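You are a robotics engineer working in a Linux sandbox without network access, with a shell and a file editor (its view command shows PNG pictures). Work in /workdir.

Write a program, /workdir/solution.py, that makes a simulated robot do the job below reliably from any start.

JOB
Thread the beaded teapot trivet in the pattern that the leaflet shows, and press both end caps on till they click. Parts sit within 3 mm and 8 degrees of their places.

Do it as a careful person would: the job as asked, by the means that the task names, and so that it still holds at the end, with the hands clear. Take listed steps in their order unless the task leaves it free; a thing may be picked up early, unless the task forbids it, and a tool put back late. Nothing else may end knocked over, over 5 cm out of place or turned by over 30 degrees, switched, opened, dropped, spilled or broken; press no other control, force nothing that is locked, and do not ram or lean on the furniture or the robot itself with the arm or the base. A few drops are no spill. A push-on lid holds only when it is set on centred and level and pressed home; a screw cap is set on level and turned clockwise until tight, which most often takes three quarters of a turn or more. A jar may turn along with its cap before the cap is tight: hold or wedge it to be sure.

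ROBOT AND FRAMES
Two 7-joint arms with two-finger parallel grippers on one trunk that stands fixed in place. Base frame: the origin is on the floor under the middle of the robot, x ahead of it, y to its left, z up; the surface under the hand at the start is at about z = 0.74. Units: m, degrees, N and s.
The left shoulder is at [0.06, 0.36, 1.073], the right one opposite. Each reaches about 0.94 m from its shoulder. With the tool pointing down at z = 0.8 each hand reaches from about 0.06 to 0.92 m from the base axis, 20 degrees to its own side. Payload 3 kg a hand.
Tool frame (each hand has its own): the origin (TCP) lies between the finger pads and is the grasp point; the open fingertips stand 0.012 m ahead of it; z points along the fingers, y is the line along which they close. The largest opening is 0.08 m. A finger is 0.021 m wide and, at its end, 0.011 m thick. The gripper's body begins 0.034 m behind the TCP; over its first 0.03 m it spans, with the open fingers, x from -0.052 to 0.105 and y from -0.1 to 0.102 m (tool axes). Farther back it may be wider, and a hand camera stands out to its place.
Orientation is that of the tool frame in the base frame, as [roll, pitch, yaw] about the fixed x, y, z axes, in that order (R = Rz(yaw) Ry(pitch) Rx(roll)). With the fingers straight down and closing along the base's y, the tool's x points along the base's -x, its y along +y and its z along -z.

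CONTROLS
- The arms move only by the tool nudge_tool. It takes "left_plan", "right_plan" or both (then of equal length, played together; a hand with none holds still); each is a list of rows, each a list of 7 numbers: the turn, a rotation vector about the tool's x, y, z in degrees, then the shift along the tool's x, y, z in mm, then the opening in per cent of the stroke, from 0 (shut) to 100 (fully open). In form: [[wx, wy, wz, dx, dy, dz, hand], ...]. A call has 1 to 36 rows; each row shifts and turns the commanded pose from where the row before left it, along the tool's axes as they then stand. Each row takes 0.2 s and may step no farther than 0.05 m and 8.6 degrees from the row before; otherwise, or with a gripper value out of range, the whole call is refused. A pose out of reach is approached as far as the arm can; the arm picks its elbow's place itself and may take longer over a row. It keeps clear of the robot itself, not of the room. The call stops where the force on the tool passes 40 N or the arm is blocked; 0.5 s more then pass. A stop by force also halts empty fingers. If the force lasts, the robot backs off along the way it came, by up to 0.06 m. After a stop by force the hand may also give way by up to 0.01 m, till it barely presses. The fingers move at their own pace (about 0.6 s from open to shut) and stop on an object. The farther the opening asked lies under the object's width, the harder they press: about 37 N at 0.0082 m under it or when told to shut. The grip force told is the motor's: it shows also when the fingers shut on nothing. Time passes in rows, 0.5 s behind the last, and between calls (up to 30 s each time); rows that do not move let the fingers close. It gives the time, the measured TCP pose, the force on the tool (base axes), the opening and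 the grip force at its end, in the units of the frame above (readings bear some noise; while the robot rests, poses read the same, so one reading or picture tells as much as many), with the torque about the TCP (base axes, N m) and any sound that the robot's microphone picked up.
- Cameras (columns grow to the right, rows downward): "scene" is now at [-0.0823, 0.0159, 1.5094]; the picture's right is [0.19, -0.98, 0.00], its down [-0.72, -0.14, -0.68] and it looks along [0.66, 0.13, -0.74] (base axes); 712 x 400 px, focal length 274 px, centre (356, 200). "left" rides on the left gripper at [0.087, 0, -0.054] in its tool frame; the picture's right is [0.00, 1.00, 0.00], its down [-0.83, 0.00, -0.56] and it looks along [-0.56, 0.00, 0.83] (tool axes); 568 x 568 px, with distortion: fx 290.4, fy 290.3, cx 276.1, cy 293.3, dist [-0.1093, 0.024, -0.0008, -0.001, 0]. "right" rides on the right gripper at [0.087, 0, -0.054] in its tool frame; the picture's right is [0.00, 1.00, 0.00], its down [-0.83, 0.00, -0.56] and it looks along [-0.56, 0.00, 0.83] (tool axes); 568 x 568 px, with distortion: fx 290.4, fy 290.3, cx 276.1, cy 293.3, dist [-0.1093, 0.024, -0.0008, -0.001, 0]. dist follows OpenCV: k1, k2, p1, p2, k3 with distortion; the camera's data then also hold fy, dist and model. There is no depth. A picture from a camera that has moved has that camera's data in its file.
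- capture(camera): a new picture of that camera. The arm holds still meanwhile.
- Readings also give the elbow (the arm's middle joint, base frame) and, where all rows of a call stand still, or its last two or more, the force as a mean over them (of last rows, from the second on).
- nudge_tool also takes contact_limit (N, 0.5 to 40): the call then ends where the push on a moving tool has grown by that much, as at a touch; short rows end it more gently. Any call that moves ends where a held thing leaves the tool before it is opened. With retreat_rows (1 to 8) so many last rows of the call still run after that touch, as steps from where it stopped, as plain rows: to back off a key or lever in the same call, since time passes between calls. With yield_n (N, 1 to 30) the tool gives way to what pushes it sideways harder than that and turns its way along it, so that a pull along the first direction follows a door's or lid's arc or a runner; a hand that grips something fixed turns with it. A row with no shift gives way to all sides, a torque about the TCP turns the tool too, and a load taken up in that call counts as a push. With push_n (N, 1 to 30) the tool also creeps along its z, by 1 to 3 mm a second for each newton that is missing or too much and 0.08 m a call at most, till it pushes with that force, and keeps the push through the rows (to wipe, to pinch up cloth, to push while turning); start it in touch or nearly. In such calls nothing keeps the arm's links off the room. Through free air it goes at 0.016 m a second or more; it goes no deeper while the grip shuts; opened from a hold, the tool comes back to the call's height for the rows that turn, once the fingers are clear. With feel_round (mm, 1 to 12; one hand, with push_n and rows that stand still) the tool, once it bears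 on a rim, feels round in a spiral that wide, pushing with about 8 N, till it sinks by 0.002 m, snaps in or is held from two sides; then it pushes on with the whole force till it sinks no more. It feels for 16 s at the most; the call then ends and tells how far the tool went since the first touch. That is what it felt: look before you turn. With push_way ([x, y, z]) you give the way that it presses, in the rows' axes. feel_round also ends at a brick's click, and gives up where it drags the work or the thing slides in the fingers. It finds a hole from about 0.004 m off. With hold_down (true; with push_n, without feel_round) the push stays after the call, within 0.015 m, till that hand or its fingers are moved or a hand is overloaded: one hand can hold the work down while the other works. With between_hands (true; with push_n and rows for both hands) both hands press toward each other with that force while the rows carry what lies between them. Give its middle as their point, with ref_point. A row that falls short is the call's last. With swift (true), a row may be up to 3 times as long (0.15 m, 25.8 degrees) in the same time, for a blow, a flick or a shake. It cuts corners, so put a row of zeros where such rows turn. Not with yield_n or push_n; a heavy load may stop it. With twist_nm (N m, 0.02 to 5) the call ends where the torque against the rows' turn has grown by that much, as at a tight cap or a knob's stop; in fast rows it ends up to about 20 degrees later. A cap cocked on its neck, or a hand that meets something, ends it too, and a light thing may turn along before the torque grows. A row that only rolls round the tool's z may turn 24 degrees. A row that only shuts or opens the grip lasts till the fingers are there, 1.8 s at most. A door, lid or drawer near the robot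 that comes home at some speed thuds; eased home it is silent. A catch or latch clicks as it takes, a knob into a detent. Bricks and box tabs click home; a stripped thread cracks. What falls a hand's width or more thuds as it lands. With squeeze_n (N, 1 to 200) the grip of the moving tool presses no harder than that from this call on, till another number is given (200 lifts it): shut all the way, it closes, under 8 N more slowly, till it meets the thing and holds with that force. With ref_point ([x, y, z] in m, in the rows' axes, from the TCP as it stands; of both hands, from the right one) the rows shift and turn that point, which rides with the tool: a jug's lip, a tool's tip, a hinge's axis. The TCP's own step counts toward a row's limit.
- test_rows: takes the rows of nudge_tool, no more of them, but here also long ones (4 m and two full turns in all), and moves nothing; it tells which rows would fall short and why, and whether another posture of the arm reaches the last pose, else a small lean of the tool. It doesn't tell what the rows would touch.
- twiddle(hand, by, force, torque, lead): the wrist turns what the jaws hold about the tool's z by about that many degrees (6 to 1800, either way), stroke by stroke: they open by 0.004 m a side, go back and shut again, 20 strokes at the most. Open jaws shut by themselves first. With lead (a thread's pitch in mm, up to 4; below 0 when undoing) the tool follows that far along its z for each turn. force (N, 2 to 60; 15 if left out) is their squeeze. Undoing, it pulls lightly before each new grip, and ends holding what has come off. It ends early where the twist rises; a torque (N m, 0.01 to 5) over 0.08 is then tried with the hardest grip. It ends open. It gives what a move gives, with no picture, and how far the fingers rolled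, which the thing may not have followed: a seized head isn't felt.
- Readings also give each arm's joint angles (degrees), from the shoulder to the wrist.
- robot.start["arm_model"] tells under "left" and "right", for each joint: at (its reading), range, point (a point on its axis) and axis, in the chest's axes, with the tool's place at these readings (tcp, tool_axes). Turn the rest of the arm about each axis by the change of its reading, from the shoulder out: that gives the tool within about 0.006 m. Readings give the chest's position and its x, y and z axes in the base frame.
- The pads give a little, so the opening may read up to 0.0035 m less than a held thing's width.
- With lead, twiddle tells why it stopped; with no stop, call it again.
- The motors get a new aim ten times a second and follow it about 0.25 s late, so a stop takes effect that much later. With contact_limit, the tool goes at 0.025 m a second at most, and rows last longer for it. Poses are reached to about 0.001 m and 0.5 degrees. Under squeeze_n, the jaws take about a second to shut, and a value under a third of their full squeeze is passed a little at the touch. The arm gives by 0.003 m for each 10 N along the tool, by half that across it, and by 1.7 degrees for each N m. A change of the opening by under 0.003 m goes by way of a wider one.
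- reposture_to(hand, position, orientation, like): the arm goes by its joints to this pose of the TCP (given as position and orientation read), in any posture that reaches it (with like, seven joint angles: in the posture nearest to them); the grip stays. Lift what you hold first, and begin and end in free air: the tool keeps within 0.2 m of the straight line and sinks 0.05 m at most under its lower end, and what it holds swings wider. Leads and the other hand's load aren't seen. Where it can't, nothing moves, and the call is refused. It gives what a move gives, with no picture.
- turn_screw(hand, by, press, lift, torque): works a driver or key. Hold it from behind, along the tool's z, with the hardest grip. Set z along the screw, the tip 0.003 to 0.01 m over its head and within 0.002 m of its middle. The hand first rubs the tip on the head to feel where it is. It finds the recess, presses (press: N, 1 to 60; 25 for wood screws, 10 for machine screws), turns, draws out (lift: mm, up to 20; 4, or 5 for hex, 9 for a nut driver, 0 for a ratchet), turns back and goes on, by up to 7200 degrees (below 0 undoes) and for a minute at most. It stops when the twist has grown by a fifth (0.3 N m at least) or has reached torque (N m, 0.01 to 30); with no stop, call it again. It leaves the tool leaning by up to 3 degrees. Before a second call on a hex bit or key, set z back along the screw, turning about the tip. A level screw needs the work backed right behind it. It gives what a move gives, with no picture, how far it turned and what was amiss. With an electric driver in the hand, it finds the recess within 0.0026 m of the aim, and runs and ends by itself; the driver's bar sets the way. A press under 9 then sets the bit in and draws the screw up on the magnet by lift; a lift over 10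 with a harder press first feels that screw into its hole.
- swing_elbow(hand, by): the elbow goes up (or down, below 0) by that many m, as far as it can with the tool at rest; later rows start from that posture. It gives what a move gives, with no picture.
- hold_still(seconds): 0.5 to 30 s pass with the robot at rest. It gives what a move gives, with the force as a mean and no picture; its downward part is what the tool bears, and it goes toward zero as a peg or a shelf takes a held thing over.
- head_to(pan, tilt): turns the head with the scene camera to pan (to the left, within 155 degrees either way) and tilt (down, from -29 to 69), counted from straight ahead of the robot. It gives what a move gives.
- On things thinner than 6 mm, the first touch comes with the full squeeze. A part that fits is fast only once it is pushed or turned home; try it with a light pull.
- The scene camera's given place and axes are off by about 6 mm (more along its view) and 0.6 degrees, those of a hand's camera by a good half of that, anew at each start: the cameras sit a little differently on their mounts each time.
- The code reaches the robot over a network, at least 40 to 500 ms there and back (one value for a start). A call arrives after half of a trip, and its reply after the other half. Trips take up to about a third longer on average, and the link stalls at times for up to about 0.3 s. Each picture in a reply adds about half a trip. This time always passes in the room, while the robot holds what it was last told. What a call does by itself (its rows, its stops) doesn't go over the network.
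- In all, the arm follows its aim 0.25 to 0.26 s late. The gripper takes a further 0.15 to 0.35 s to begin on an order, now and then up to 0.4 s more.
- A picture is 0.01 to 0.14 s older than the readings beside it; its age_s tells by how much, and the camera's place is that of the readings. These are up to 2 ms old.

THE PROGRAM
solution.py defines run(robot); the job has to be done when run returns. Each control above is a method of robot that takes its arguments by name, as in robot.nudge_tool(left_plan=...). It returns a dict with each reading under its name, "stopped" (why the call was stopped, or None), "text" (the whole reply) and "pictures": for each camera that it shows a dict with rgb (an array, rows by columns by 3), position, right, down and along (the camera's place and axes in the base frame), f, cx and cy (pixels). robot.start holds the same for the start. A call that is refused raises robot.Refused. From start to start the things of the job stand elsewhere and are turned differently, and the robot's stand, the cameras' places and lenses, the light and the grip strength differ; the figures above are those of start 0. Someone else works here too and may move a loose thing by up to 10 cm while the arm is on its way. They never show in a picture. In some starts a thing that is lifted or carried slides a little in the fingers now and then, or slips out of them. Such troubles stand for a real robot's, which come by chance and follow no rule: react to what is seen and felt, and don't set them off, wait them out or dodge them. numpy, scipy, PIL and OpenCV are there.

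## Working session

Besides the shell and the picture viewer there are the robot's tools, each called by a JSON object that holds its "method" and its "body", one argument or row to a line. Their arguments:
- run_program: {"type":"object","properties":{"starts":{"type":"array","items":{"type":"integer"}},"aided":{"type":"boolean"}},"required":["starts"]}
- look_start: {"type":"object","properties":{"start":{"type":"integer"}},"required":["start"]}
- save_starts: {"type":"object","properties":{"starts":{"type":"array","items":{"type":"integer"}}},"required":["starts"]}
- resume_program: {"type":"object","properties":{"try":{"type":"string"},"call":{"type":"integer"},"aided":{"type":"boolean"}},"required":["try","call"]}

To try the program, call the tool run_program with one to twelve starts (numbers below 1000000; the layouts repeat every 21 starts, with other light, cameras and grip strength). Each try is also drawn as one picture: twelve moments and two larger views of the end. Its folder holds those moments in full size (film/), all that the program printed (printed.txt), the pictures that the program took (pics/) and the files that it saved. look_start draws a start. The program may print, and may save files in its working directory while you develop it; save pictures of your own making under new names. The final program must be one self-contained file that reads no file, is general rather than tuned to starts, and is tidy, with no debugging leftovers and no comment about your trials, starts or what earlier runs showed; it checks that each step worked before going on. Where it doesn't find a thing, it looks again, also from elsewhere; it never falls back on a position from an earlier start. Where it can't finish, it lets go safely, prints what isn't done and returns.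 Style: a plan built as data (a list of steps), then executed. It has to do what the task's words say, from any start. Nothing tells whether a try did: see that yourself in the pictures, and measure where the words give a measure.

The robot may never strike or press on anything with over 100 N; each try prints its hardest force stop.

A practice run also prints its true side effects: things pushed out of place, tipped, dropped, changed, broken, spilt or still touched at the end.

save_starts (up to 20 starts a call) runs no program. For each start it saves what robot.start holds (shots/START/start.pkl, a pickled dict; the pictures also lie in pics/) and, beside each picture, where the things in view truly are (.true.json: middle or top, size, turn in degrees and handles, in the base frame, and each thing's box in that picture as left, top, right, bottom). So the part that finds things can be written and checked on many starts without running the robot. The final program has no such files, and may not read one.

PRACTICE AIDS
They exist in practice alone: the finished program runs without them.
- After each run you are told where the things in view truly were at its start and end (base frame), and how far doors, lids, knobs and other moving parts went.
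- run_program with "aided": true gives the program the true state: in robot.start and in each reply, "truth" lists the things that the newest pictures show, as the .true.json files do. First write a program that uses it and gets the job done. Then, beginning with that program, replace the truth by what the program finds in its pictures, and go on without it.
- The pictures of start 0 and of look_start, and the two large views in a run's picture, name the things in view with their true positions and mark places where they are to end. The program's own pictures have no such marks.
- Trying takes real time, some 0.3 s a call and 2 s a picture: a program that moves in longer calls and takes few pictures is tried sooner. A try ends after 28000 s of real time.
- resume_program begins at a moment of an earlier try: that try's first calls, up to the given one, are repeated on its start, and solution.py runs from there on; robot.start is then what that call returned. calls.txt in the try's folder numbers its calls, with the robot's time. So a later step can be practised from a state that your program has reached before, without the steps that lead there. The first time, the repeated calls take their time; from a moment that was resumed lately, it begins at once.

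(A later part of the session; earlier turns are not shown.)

{"method": "run_program", "body": {
  "starts": [7,19,0,2,9,13],
  "aided": true
}}

```text
start 7: the program ran to its end; ended at 896 s after 441 calls; force stops 0; side effects: none; picture: runs/015_start7/film.png
truly, at the start (base frame, m): large red bead middle [0.691, -0.137, 0.763], turned 37.0 degrees; large cream bead middle [0.802, -0.116, 0.763], turned 25.0 degrees; large cream bead middle [0.551, -0.322, 0.763], turned 167.0 degrees; large red bead middle [0.757, 0.269, 0.763], turned 23.0 degrees; large black bead middle [0.705, -0.184, 0.763], turned -102.0 degrees; large green bead middle [0.635, 0.302, 0.763], turned -136.0 degrees; large green bead middle [0.761, -0.211, 0.763], turned 139.0 degrees; large black bead middle [0.697, -0.256, 0.763], turned -135.0 degrees; large black bead middle [0.502, 0.426, 0.763], turned 34.0 degrees; large green bead middle [0.662, 0.391, 0.763], turned -114.0 degrees; large green bead middle [0.634, 0.241, 0.763], turned -134.0 degrees; large black bead middle [0.57, 0.383, 0.763], turned -37.0 degrees; large red bead middle [0.699, -0.086, 0.763], turned -98.0 degrees; large cream bead middle [0.807, 0.257, 0.763], turned -87.0 degrees; large cream bead middle [0.739, 0.321, 0.763], turned 114.0 degrees; large red bead middle [0.656, -0.192, 0.763], turned -86.0 degrees
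truly, at the end (base frame, m): large red bead middle [0.604, 0.11, 0.854], turned 37.0 degrees; large cream bead middle [0.604, 0.074, 0.854], turned 25.0 degrees; large cream bead middle [0.604, 0.038, 0.854], turned 165.0 degrees; large red bead middle [0.605, 0.002, 0.779], turned 18.0 degrees; large black bead middle [0.605, 0.11, 0.833], turned 87.0 degrees; large green bead middle [0.604, 0.037, 0.801], turned -135.0 degrees; large green bead middle [0.605, 0.038, 0.833], turned 136.0 degrees; large black bead middle [0.604, 0.002, 0.833], turned -134.0 degrees; large black bead middle [0.605, 0.003, 0.801], turned 34.0 degrees; large green bead middle [0.605, 0.073, 0.833], turned -108.0 degrees; large green bead middle [0.604, 0.073, 0.801], turned -138.0 degrees; large black bead middle [0.605, 0.109, 0.801], turned -36.0 degrees; large red bead middle [0.605, 0.11, 0.779], turned -99.0 degrees; large cream bead middle [0.604, 0.038, 0.779], turned -47.0 degrees; large cream bead middle [0.605, 0.073, 0.779], turned 117.0 degrees; large red bead middle [0.605, 0.002, 0.854], turned -84.0 degrees
T 8 the thin pale bar has moved in the fingers
T 9 the black bead has moved in the fingers
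The trivet is threaded and both end caps are on.
calls 441 pics 91 real s 878 cpu 58

start 19: the program ran to its end; ended at 1287 s after 583 calls; force stops 0; side effects: none; picture: runs/015_start19/film.png
truly, at the start (base frame, m): large red bead middle [0.678, -0.053, 0.763], turned 34.0 degrees; large cream bead middle [0.52, -0.31, 0.763], turned 70.0 degrees; large cream bead middle [0.724, -0.228, 0.763], turned -96.0 degrees; large red bead middle [0.533, 0.417, 0.763], turned 109.0 degrees; large black bead middle [0.667, -0.289, 0.763], turned -60.0 degrees; large green bead middle [0.635, 0.268, 0.763], turned -141.0 degrees; large green bead middle [0.832, -0.054, 0.763], turned -15.0 degrees; large black bead middle [0.678, -0.136, 0.763], turned -147.0 degrees; large black bead middle [0.836, 0.152, 0.763], turned -37.0 degrees; large green bead middle [0.623, 0.378, 0.763], turned 97.0 degrees; large green bead middle [0.806, 0.199, 0.763], turned -10.0 degrees; large black bead middle [0.731, 0.337, 0.763], turned -67.0 degrees; large red bead middle [0.769, -0.043, 0.763], turned -84.0 degrees; large cream bead middle [0.738, 0.125, 0.763], turned 48.0 degrees; large cream bead middle [0.819, 0.091, 0.763], turned 96.0 degrees; large red bead middle [0.513, -0.167, 0.763], turned -125.0 degrees
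truly, at the end (base frame, m): large red bead middle [0.654, 0.109, 0.779], turned 33.0 degrees; large cream bead middle [0.656, 0.073, 0.855], turned 75.0 degrees; large cream bead middle [0.655, 0.073, 0.779], turned -96.0 degrees; large red bead middle [0.656, 0.002, 0.855], turned 110.0 degrees; large black bead middle [0.655, 0.109, 0.833], turned -59.0 degrees; large green bead middle [0.654, 0.037, 0.801], turned -167.0 degrees; large green bead middle [0.655, 0.037, 0.833], turned -5.0 degrees; large black bead middle [0.654, 0.001, 0.801], turned -142.0 degrees; large black bead middle [0.655, 0.001, 0.833], turned -46.0 degrees; large green bead middle [0.654, 0.074, 0.833], turned 98.0 degrees; large green bead middle [0.655, 0.073, 0.801], turned -23.0 degrees; large black bead middle [0.654, 0.109, 0.801], turned -67.0 degrees; large red bead middle [0.654, 0.108, 0.855], turned -114.0 degrees; large cream bead middle [0.655, 0.037, 0.779], turned 89.0 degrees; large cream bead middle [0.654, 0.037, 0.855], turned 156.0 degrees; large red bead middle [0.656, 0.002, 0.779], turned -131.0 degrees
T 7 the black bead has moved in the fingers
T 17 the right hand did not get there
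T 17 the right hand did not get there
T 17 the right hand did not get there
T 17 the right hand did not get there
T 17 the right hand did not get there
T 17 the right hand was stopped: stopped in row 8 (right hand): the held th
T 17 the right hand did not get there
T 17 the right hand did not get there
Not done: could not put the thick dark bar on all rods (part 18 of 20), nor any later step: the right hand did not get there.
calls 583 pics 100 real s 1098 cpu 82

start 0: the program ran to its end; ended at 1017 s after 469 calls; force stops 0; side effects: none; picture: runs/015_start0/film.png
truly, at the start (base frame, m): large red bead middle [0.803, -0.02, 0.763], turned 3.0 degrees; large cream bead middle [0.822, -0.098, 0.763], turned 24.0 degrees; large cream bead middle [0.725, -0.019, 0.763], turned 94.0 degrees; large red bead middle [0.55, 0.198, 0.763], turned -131.0 degrees; large black bead middle [0.549, -0.025, 0.763], turned -174.0 degrees; large green bead middle [0.547, 0.121, 0.763], turned 129.0 degrees; large green bead middle [0.702, -0.077, 0.763], turned 80.0 degrees; large black bead middle [0.552, -0.157, 0.763], turned -24.0 degrees; large black bead middle [0.654, 0.459, 0.763], turned 112.0 degrees; large green bead middle [0.857, 0.312, 0.763], turned -44.0 degrees; large green bead middle [0.626, 0.509, 0.763], turned 163.0 degrees; large black bead middle [0.673, 0.387, 0.763], turned 71.0 degrees; large red bead middle [0.552, -0.074, 0.763], turned -139.0 degrees; large cream bead middle [0.522, 0.265, 0.763], turned -96.0 degrees; large cream bead middle [0.551, 0.393, 0.763], turned 155.0 degrees; large red bead middle [0.759, -0.114, 0.763], turned 21.0 degrees
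truly, at the end (base frame, m): large red bead middle [0.655, 0.1, 0.854], turned 34.0 degrees; large cream bead middle [0.656, 0.136, 0.854], turned 13.0 degrees; large cream bead middle [0.655, 0.137, 0.779], turned 80.0 degrees; large red bead middle [0.654, 0.208, 0.779], turned 146.0 degrees; large black bead middle [0.655, 0.208, 0.801], turned -157.0 degrees; large green bead middle [0.654, 0.172, 0.801], turned 169.0 degrees; large green bead middle [0.654, 0.137, 0.801], turned 40.0 degrees; large black bead middle [0.656, 0.1, 0.833], turned -24.0 degrees; large black bead middle [0.655, 0.208, 0.833], turned 112.0 degrees; large green bead middle [0.655, 0.137, 0.833], turned -44.0 degrees; large green bead middle [0.655, 0.172, 0.833], turned 163.0 degrees; large black bead middle [0.656, 0.1, 0.801], turned 31.0 degrees; large red bead middle [0.655, 0.101, 0.779], turned -87.0 degrees; large cream bead middle [0.654, 0.173, 0.779], turned -105.0 degrees; large cream bead middle [0.656, 0.172, 0.854], turned 141.0 degrees; large red bead middle [0.654, 0.208, 0.854], turned 21.0 degrees
The trivet is threaded and both end caps are on.
calls 469 pics 91 real s 954 cpu 64

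start 2: the program ran to its end; ended at 1611 s after 765 calls; force stops 0; side effects: tv bead6 on the floor; tv bead15 on the floor; picture: runs/015_start2/film.png
truly, at the start (base frame, m): large red bead middle [0.577, -0.172, 0.763], turned -63.0 degrees; large cream bead middle [0.527, 0.092, 0.763], turned -89.0 degrees; large cream bead middle [0.756, 0.025, 0.763], turned 140.0 degrees; large red bead middle [0.728, 0.422, 0.763], turned 23.0 degrees; large black bead middle [0.689, -0.174, 0.763], turned -160.0 degrees; large green bead middle [0.789, 0.423, 0.763], turned -15.0 degrees; large green bead middle [0.721, -0.125, 0.763], turned -18.0 degrees; large black bead middle [0.558, -0.086, 0.763], turned 84.0 degrees; large black bead middle [0.662, 0.485, 0.763], turned 16.0 degrees; large green bead middle [0.668, 0.315, 0.763], turned 85.0 degrees; large green bead middle [0.702, 0.223, 0.763], turned 125.0 degrees; large black bead middle [0.65, 0.271, 0.763], turned -25.0 degrees; large red bead middle [0.795, -0.07, 0.763], turned 93.0 degrees; large cream bead middle [0.528, 0.336, 0.763], turned -96.0 degrees; large cream bead middle [0.735, 0.279, 0.763], turned 157.0 degrees; large red bead middle [0.61, -0.09, 0.763], turned -83.0 degrees
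truly, at the end (base frame, m): large red bead middle [0.768, -0.411, 0.752], turned -173.0 degrees; large cream bead middle [0.527, 0.092, 0.763], turned -89.0 degrees; large cream bead middle [0.655, 0.138, 0.779], turned 140.0 degrees; large red bead middle [0.655, 0.21, 0.779], turned -15.0 degrees; large black bead middle [0.689, -0.174, 0.763], turned -160.0 degrees; large green bead middle [0.655, 0.174, 0.833], turned -15.0 degrees; large green bead middle [0.165, -1.255, 0.012], turned 96.0 degrees; large black bead middle [0.655, 0.102, 0.801], turned 84.0 degrees; large black bead middle [0.655, 0.209, 0.833], turned 64.0 degrees; large green bead middle [0.654, 0.137, 0.801], turned 145.0 degrees; large green bead middle [0.655, 0.173, 0.801], turned 126.0 degrees; large black bead middle [0.655, 0.21, 0.801], turned 5.0 degrees; large red bead middle [0.655, 0.102, 0.779], turned 92.0 degrees; large cream bead middle [0.528, 0.336, 0.763], turned -96.0 degrees; large cream bead middle [0.655, 0.173, 0.779], turned 157.0 degrees; thin pale bar middle [0.655, 0.155, 0.817], turned -90.0 degrees
T 0 the left hand was stopped: stopped in row 10 (left hand): the held thi
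T 0 a part lies where no camera gets near it
T 3 the left hand was stopped: stopped in row 10 (left hand): the held thi
T 9 the left hand was stopped: stopped in row 7 (left hand): the held thin
T 11 the left hand was stopped: stopped in row 1 (left hand): the held thin
T 11 no green bead is to be found
T 11 no green bead is to be found
T 11 no green bead is to be found
T 11 no green bead is to be found
T 11 no green bead is to be found
T 11 no green bead is to be found
T 11 no green bead is to be found
Not done: could not put the green bead on rod 3 (part 12 of 20), nor any later step: no green bead is to be found.
calls 765 pics 262 real s 1394 cpu 156

start 9: the program ran to its end; ended at 1920 s after 897 calls; force stops 0; side effects: tv bead3 on the floor; tv bead13 on the floor; picture: runs/015_start9/film.png
truly, at the start (base frame, m): large red bead middle [0.598, -0.161, 0.763], turned 66.0 degrees; large cream bead middle [0.494, -0.217, 0.763], turned 116.0 degrees; large cream bead middle [0.634, 0.007, 0.763], turned -17.0 degrees; large red bead middle [0.552, 0.199, 0.763], turned 5.0 degrees; large black bead middle [0.494, 0.13, 0.763], turned 147.0 degrees; large green bead middle [0.627, 0.446, 0.763], turned -101.0 degrees; large green bead middle [0.624, 0.05, 0.763], turned 84.0 degrees; large black bead middle [0.542, 0.069, 0.763], turned -13.0 degrees; large black bead middle [0.589, 0.308, 0.763], turned 12.0 degrees; large green bead middle [0.461, 0.391, 0.763], turned 25.0 degrees; large green bead middle [0.585, 0.521, 0.763], turned -42.0 degrees; large black bead middle [0.612, 0.262, 0.763], turned -45.0 degrees; large red bead middle [0.805, -0.013, 0.763], turned -22.0 degrees; large cream bead middle [0.519, 0.485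, 0.763], turned 116.0 degrees; large cream bead middle [0.562, 0.363, 0.763], turned 6.0 degrees; large red bead middle [0.696, -0.026, 0.763], turned -49.0 degrees
truly, at the end (base frame, m): large red bead middle [0.606, 0.102, 0.779], turned 3.0 degrees; large cream bead middle [0.606, 0.174, 0.855], turned 116.0 degrees; large cream bead middle [0.605, 0.174, 0.779], turned -17.0 degrees; large black bead middle [0.605, 0.21, 0.833], turned 87.0 degrees; large green bead middle [0.606, 0.173, 0.833], turned -102.0 degrees; large green bead middle [0.605, 0.173, 0.801], turned 74.0 degrees; large black bead middle [0.605, 0.101, 0.833], turned -113.0 degrees; large black bead middle [0.605, 0.102, 0.801], turned -18.0 degrees; large green bead middle [0.605, 0.138, 0.801], turned 28.0 degrees; large green bead middle [0.605, 0.137, 0.833], turned -45.0 degrees; large black bead middle [0.605, 0.209, 0.801], turned 27.0 degrees; large red bead middle [0.606, 0.209, 0.855], turned -38.0 degrees; large cream bead middle [0.605, 0.138, 0.779], turned 26.0 degrees; large red bead middle [0.606, 0.209, 0.779], turned -49.0 degrees; thin pale bar middle [0.605, 0.155, 0.817], turned -90.0 degrees; thick dark bar middle [0.712, 0.217, 0.76], turned 63.0 degrees
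T 0 the right hand was stopped: stopped in row 1 (right hand): the held th
T 3 the red bead has moved in the fingers
T 14 the left hand was stopped: stopped in row 1 (left hand): the held thin
T 15 no cream bead is to be found
T 15 no cream bead is to be found
T 15 no cream bead is to be found
T 15 no cream bead is to be found
T 15 no cream bead is to be found
T 15 no cream bead is to be found
T 15 no cream bead is to be found
T 15 no cream bead is to be found
Not done: could not put the cream bead on rod 3 (part 16 of 20), nor any later step: no cream bead is to be found.
calls 897 pics 318 real s 1708 cpu 183

start 13: the program ran to its end; ended at 1167 s after 487 calls; force stops 0; side effects: none; picture: runs/015_start13/film.png
truly, at the start (base frame, m): large red bead middle [0.595, -0.156, 0.763], turned -18.0 degrees; large cream bead middle [0.591, 0.123, 0.763], turned -155.0 degrees; large cream bead middle [0.844, 0.037, 0.763], turned 150.0 degrees; large red bead middle [0.648, 0.512, 0.763], turned 141.0 degrees; large black bead middle [0.653, -0.163, 0.763], turned -21.0 degrees; large green bead middle [0.613, 0.442, 0.763], turned -122.0 degrees; large green bead middle [0.529, -0.017, 0.763], turned -10.0 degrees; large black bead middle [0.712, 0.116, 0.763], turned 164.0 degrees; large black bead middle [0.524, 0.346, 0.763], turned 140.0 degrees; large green bead middle [0.571, 0.258, 0.763], turned -104.0 degrees; large green bead middle [0.616, 0.312, 0.763], turned 28.0 degrees; large black bead middle [0.694, 0.315, 0.763], turned 127.0 degrees; large red bead middle [0.546, 0.032, 0.763], turned 107.0 degrees; large cream bead middle [0.539, 0.576, 0.763], turned -2.0 degrees; large cream bead middle [0.863, 0.2, 0.763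], turned 4.0 degrees; large red bead middle [0.794, 0.015, 0.763], turned -67.0 degrees
truly, at the end (base frame, m): large red bead middle [0.656, 0.259, 0.854], turned -17.0 degrees; large cream bead middle [0.655, 0.222, 0.779], turned -67.0 degrees; large cream bead middle [0.655, 0.187, 0.854], turned 172.0 degrees; large red bead middle [0.655, 0.152, 0.779], turned 138.0 degrees; large black bead middle [0.655, 0.151, 0.833], turned -21.0 degrees; large green bead middle [0.656, 0.223, 0.833], turned -130.0 degrees; large green bead middle [0.655, 0.187, 0.833], turned -46.0 degrees; large black bead middle [0.655, 0.151, 0.801], turned 174.0 degrees; large black bead middle [0.655, 0.259, 0.833], turned 140.0 degrees; large green bead middle [0.654, 0.188, 0.801], turned -105.0 degrees; large green bead middle [0.655, 0.223, 0.801], turned 33.0 degrees; large black bead middle [0.655, 0.258, 0.801], turned 101.0 degrees; large red bead middle [0.655, 0.258, 0.779], turned 148.0 degrees; large cream bead middle [0.655, 0.187, 0.779], turned 4.0 degrees; large cream bead middle [0.655, 0.224, 0.854], turned -2.0 degrees; large red bead middle [0.655, 0.151, 0.854], turned -57.0 degrees
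T 6 the fingers did not close on the green bead
The trivet is threaded and both end caps are on.
calls 487 pics 94 real s 1039 cpu 76
```

```bash
cd /workdir; ls; ls runs | tail -30; wc -l src/*.py; cat dev/build.sh
```

```text
__pycache__
dev
pics
runs
shots
solution.py
src
start0
008_start1
008_start10
008_start12
008_start3
008_start6
009_start0
009_start1
009_start10
009_start12
009_start16
009_start19
009_start3
009_start6
010_start19
010_start7
011_start7
012_start19
013_start112
013_start28
013_start49
013_start7
013_start70
013_start91
014_start7
015_start0
015_start13
015_start19
015_start2
015_start7
015_start9
  154 src/a_head.py
  103 src/b_view.py
  189 src/c_round.py
  145 src/d_frame.py
  165 src/e_arm.py
  255 src/f_world.py
  201 src/g_grip.py
  453 src/h_job.py
 1665 total
#!/bin/bash
# dev build: all pieces + logger (+ optional extra files)
cd /workdir
python3 - "$@" <<'PY'
import glob,sys
parts=[open(f).read().strip('\n') for f in sorted(glob.glob('src/*.py'))+sys.argv[1:]+['dev/logger.py']]
open('solution.py','w').write('\n\n\n'.join(parts)+'\n')
PY
python3 -m py_compile solution.py && wc -l solution.py
```

```bash
cd /workdir; cat src/a_head.py src/e_arm.py
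```

```text
"""Threads the beaded teapot trivet as its leaflet shows and presses both end caps on.

Lengths are in m, angles in degrees, positions in the base frame.  A hand's pose is
[x, y, z, yaw, pitch, roll], with all angles zero for fingers that point straight down.
"""
from dataclasses import dataclass, field
from itertools import combinations, islice, product

import cv2
import numpy as np
from scipy.optimize import least_squares
from scipy.spatial import KDTree
from scipy.spatial.transform import Rotation

# ---------------------------------------------------------------- the kit


@dataclass(frozen=True)
class Kind:
    """A sort of part.  `tint` is its colour against the board's: log red/green, blue/green and green."""
    name: str
    shape: str
    width: float
    height: float
    tint: tuple


RED = Kind("red bead", "bead", 0.0244, 0.022, (1.30, -0.17, -1.05))
CREAM = Kind("cream bead", "bead", 0.0244, 0.022, (0.38, -0.17, 0.15))
BLACK = Kind("black bead", "bead", 0.0244, 0.022, (0.31, 0.06, -1.20))
GREEN = Kind("green bead", "bead", 0.0244, 0.022, (-0.40, -0.33, -0.30))
CAP = Kind("end cap", "cap", 0.0197, 0.018, (0.68, -0.37, -0.80))
PALE_BAR = Kind("thin pale bar", "bar", 0.020, 0.010, (0.55, -0.57, 0.00))
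DARK_BAR = Kind("thick dark bar", "bar", 0.020, 0.016, (0.72, -0.41, -0.70))
ROD = Kind("rod", "rod", 0.006, 0.0, (0.57, -0.57, -0.25))
BEAD_KINDS = (RED, CREAM, BLACK, GREEN)
ROUND_KINDS = (*BEAD_KINDS, CAP)
BAR_KINDS = (PALE_BAR, DARK_BAR)

TABLE_Z = 0.740
BOARD_Z = 0.752
BOARD_HALF = np.array([0.180, 0.410])
JIG_HALF = np.array([0.030, 0.091])
JIG_Z = 0.765
BASE_Z = 0.768
BAR_LENGTH = 0.152
HOLE_RADIUS = 0.0038
ROD_RADIUS = 0.003
ROD_OFFSETS = np.array([0.054, 0.018, -0.018, -0.054])
ROD_TIPS = np.array([0.8945, 0.880, 0.880, 0.8945])

# What stands on and behind the board, measured from the board's middle.
JIG_PLACE = np.array([-0.030, 0.0])
PEGS = [(x, side * y) for x in (0.0, -0.060, -0.120) for y in (0.165, 0.223, 0.281) for side in (-1, 1)
        if (x, y) != (0.0, 0.281)]
ROPES = [(0.213, 0.057, 0.281, 0.0078), (0.213, 0.041, 0.299, 0.0032), (0.213, -0.327, -0.014, 0.0078),
         (0.213, -0.346, 0.004, 0.0032), (0.243, -0.203, 0.203, 0.0078)]  # x, from y, to y, radius
LEAFLET_X = 0.300

# The leaflet, from the bottom up: a part and its rod, counted from the left; a bar goes on all four.
PATTERN = [(RED, 0), (CREAM, 1), (CREAM, 2), (RED, 3),
           (BLACK, 0), (GREEN, 1), (GREEN, 2), (BLACK, 3),
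           (PALE_BAR, None),
           (BLACK, 0), (GREEN, 1), (GREEN, 2), (BLACK, 3),
           (RED, 0), (CREAM, 1), (CREAM, 2), (RED, 3),
           (DARK_BAR, None),
           (CAP, 0), (CAP, 3)]

# ---------------------------------------------------------------- geometry

UP = np.array([0.0, 0.0, 1.0])
DOWN = np.diag([-1.0, 1.0, -1.0])


def unit(v):
    v = np.asarray(v, float)
    return v / np.maximum(np.linalg.norm(v, axis=-1, keepdims=True), 1e-12)


def dot(a, b):
    return np.sum(a * b, axis=-1)


def wrap(angle):
    return (angle + 180.0) % 360.0 - 180.0


def angle_between(a, b):
    return np.degrees(np.arccos(np.clip(dot(a, b), -1, 1)))


def across(direction):
    """Two unit vectors square to a direction and to each other."""
    first = unit(np.cross(direction, [0.36, 0.93, 0.07]))
    return first, np.cross(direction, first)


def circle(direction, count):
    """Unit vectors evenly round a direction."""
    first, second = across(direction)
    angle = np.arange(count)[:, None] * 2 * np.pi / count
    return first[..., None, :] * np.cos(angle) + second[..., None, :] * np.sin(angle)


def nearest_rotation(matrix):
    u, _, vt = np.linalg.svd(matrix)
    return u @ vt


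def plane_grid(low, high, z, step):
    x, y = np.meshgrid(np.arange(low[0], high[0], step), np.arange(low[1], high[1], step), indexing="ij")
    return np.stack([x, y, np.full_like(x, z)], -1)


def tool_axes(pose):
    return Rotation.from_euler("ZYX", np.asarray(pose)[..., 3:], degrees=True).as_matrix() @ DOWN


def pose_from(position, axes, yaw_near):
    yaw, pitch, roll = Rotation.from_matrix(axes @ DOWN).as_euler("ZYX", degrees=True)
    return np.array([*position, yaw_near + wrap(yaw - yaw_near), pitch, roll])


def shifted(pose, shift):
    return np.concatenate([pose[..., :3] + shift, pose[..., 3:]], axis=-1)


def at_height(pose, z):
    return shifted(pose, UP * (z - pose[..., 2:3]))


def hand_boxes(gap, closed_gap=None):
    """The hand as boxes in its tool frame, [low corner, high corner].  The fingers sweep to `closed_gap`."""
    inner, face = (gap if closed_gap is None else closed_gap) / 2, gap / 2
    finger = np.array([[[-0.0095, inner, -0.008], [0.0095, face + 0.0150, 0.0115]],
                       [[-0.0105, inner, -0.016], [0.0105, face + 0.0210, -0.008]],
                       [[-0.0105, inner + 0.004, -0.036], [0.0105, face + 0.0265, -0.016]]])
    other = finger * [1, -1, 1]
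    body = np.array([[[-0.032, -0.102, -0.050], [0.032, 0.102, -0.034]],
                     [[-0.040, -0.103, -0.110], [0.040, 0.103, -0.042]],
                     [[-0.051, -0.072, -0.110], [0.051, 0.072, -0.050]],
                     [[0.078, -0.016, -0.081], [0.111, 0.016, -0.046]],
                     [[0.020, -0.012, -0.105], [0.100, 0.012, -0.066]],
                     [[-0.035, -0.100, -0.155], [0.035, 0.100, -0.110]]])
    return np.concatenate([finger, np.stack([other.min(1), other.max(1)], 1), body])


def crosses_box(start, ends, box):
    """Whether the lines from a point to other points pass through a box."""
    span = ends - start
    span = np.where(np.abs(span) < 1e-9, 1e-9, span)
    first, second = (box[0] - start) / span, (box[1] - start) / span
    enter, leave = np.minimum(first, second).max(-1), np.maximum(first, second).min(-1)
    return (enter < leave) & (enter < 1) & (leave > 0)
# ---------------------------------------------------------------- arms

UPPER_ARM, FOREARM, FOREARM_SLANT = 0.3266, 0.3927, 12.1
WRIST_BACK, WRIST_OFFSET = 0.207, 0.088
MAX_SPAN = 0.714
STROKE = 0.080
TRAVEL_Z = 0.935


class Trouble(Exception):
    """A step did not work; it may be tried again after a new look."""


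class Arm:
    """One arm: what it reaches, how it moves, and what its camera sees."""

    def __init__(self, robot, name):
        self.robot, self.name = robot, name
        self.side = 1.0 if name == "left" else -1.0
        self.reply = robot.start
        self.shoulder = np.add(robot.start["chest position"], robot.start["arm_model"][name]["point"][0])
        self.pose = self.measured(0.0)
        self.opening = min(self.gap, STROKE)
        self.mount = np.zeros(6)
        self.error = self.misreading = np.zeros(3)
        self.rest = np.array([0.40, self.side * 0.44, 1.04, 0, 0, 0])
        self.max_span = MAX_SPAN
        self.cruise = TRAVEL_Z

    def reading(self, key):
        return self.reply[f"{self.name}_{key}"]

    @property
    def gap(self):
        return self.reading("finger_gap")

    def measured(self, yaw_near):
        axes = Rotation.from_euler("xyz", self.reading("orientation"), degrees=True).as_matrix()
        return pose_from(self.reading("position"), axes, yaw_near)

    def posture(self, poses):
        """Wrist centre, forearm direction and the wrist's outward direction, with the elbow up."""
        along = tool_axes(poses)[..., 2]
        back = poses[..., :3] - WRIST_BACK * along
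        forearm = back - self.shoulder
        for _ in range(4):
            outward = unit(forearm - dot(forearm, along)[..., None] * along)
            wrist = back - WRIST_OFFSET * outward
            line = unit(wrist - self.shoulder)
            span = np.linalg.norm(wrist - self.shoulder, axis=-1, keepdims=True)
            cosine = (span ** 2 + FOREARM ** 2 - UPPER_ARM ** 2) / (2 * span * FOREARM)
            dip = np.arccos(np.clip(cosine, -1, 1)) + np.radians(FOREARM_SLANT)
            forearm = line * np.cos(dip) - unit(UP - line * line[..., 2:]) * np.sin(dip)
        return wrist, forearm, outward

    def reaches(self, poses, spare=0.0, least_bend=17):
        wrist, forearm, outward = self.posture(poses)
        span = np.linalg.norm(wrist - self.shoulder, axis=-1)
        axes = tool_axes(poses)
        heading = np.degrees(np.arctan2(forearm[..., 1], forearm[..., 0]))
        twist = np.degrees(np.arctan2(-dot(outward, axes[..., 1]), -dot(outward, axes[..., 0])))
        twist += 360 * np.round((poses[..., 3] - heading - twist) / 360)
        bend = angle_between(forearm, axes[..., 2]) + 14 * (axes[..., 2, 2] < -0.999)
        turn = self.side * twist
        return (span < self.max_span - spare) & (span > 0.27) & (bend > least_bend) & (turn > -197) & (turn < 107)

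    def send(self, rows, **options):
        self.reply = self.robot.nudge_tool(**{f"{self.name}_plan": rows}, **options)
        return self.reply

    def rows_to(self, goal, step):
        """Rows along a straight line that ease off toward its end."""
        turn = np.linalg.norm(goal[3:] - self.pose[3:]) + 0.3 * np.abs(goal[4:] - self.pose[4:]).sum()
        length = max(np.linalg.norm(goal[:3] - self.pose[:3]) / step, turn / 7.5, 1e-6)
        tail = [share for share in (0.5, 0.2, 0.06) if share < 0.6 * length]
        while sum(tail) > 0.8 * length:
            tail.pop(0)
        count = int(np.ceil(length - sum(tail)))
        shares = np.cumsum([0] + [(length - sum(tail)) / count] * count + tail) / length
        poses = self.pose + shares[:, None] * (goal - self.pose)
        axes = tool_axes(poses)
        turns = Rotation.from_matrix(axes[:-1].transpose(0, 2, 1) @ axes[1:]).as_rotvec(degrees=True)
        shifts = np.einsum("nij,ni->nj", axes[:-1], np.diff(poses[:, :3], axis=0)) * 1000
        grip = np.full((len(turns), 1), 100 * self.opening / STROKE)
        return np.hstack([turns, shifts, grip]).tolist(), poses[1:]

    def move(self, goal, step=0.04, **options):
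        """Moves straight to a pose.  True if it got there, False if it was stopped or fell short."""
        rows, poses = self.rows_to(np.asarray(goal, float), step)
        for first in range(0, len(rows), 36):
            reply = self.send(rows[first:first + 36], **options)
            aim = poses[first:first + 36][-1]
            now = self.measured(aim[3])
            astray = np.linalg.norm(now[:3] - aim[:3]) > 0.012 or np.abs(now[3:] - aim[3:]).max() > 4
            if reply["stopped"] or "out of reach" in reply["text"] or astray:
                self.pose = self.measured((aim[3] + self.pose[3]) / 2)
                return False
            self.pose = aim
        return True

    def set_opening(self, opening):
        self.opening = float(np.clip(opening, 0.0, STROKE))
        self.send([[0, 0, 0, 0, 0, 0, 100 * self.opening / STROKE]] * 2)

    def look(self):
        """Takes a picture; its camera also tells where the hand truly is."""
        view = View(self.robot.capture(camera=self.name)["pictures"][self.name], self.mount, self.gap)
        self.error = view.tool_place - self.pose[:3]
        self.misreading = view.tool_place - self.reading("position")
        return view

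    def true_place(self):
        return self.reading("position") + self.misreading

    def aim(self, pose):
        """What to command for the hand to be at a pose near its last picture."""
        return shifted(pose, -self.error)

    def go(self, goal, step=0.04):
        """Moves through free air, where nothing ought to stop the hand."""
        for _ in range(3):
            if self.move(goal, step):
                return
            if self.reply["stopped"]:
                raise Trouble(f"the {self.name} hand was stopped: {self.reply['stopped']}")
        self.max_span -= 0.002
        raise Trouble(f"the {self.name} hand did not get there")

    def rise(self, step=0.03):
        if self.pose[2] < self.cruise - 0.003:
            self.go(at_height(self.pose, self.cruise), step)

    def travel(self, goal):
        """Goes up, across above the trivet, and down to a pose; by way of a nearer place if the reach asks it."""
        self.rise()
        above = at_height(goal, max(goal[2], self.cruise))
        path = self.pose + np.linspace(0.05, 0.95, 19)[:, None] * (above - self.pose)
        if not self.reaches(path, spare=-0.002, least_bend=5).all():
            near = self.shoulder + unit((above[:3] - self.shoulder) * [1, 1, 0]) * 0.58
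            near[2] = max(above[2], self.pose[2])
            for pose in (self.pose, above):
                self.go(np.array([*near, np.clip(pose[3] * self.side, -180, 60) * self.side, 0, 0]))
        self.go(above)
        if above[2] > goal[2]:
            self.go(goal, 0.03)

    def viewpoint(self, target, yaw, pitch, distance, lowest=TRAVEL_Z):
        """A pose within reach from which the camera has the target in the clear part of its picture."""
        pose = np.array([0, 0, 0, yaw, pitch, 0], float)
        sight = CAMERA_PLACE + distance * np.array([-0.37, 0.0, 0.93])
        pose[:3] = target - tool_axes(pose) @ sight
        pose[2] = max(pose[2], lowest)
        inward = unit((self.shoulder - pose[:3]) * [1, 1, 0])
        for pull in np.arange(0.0, 0.3, 0.01):
            if self.reaches(shifted(pose, pull * inward), spare=0.01):
                return shifted(pose, pull * inward)
        return None

    @property
    def parked(self):
        return np.linalg.norm(self.pose[:3] - self.rest[:3]) < 0.02

    def park(self):
        if not self.parked:
            self.travel(self.rest)
```

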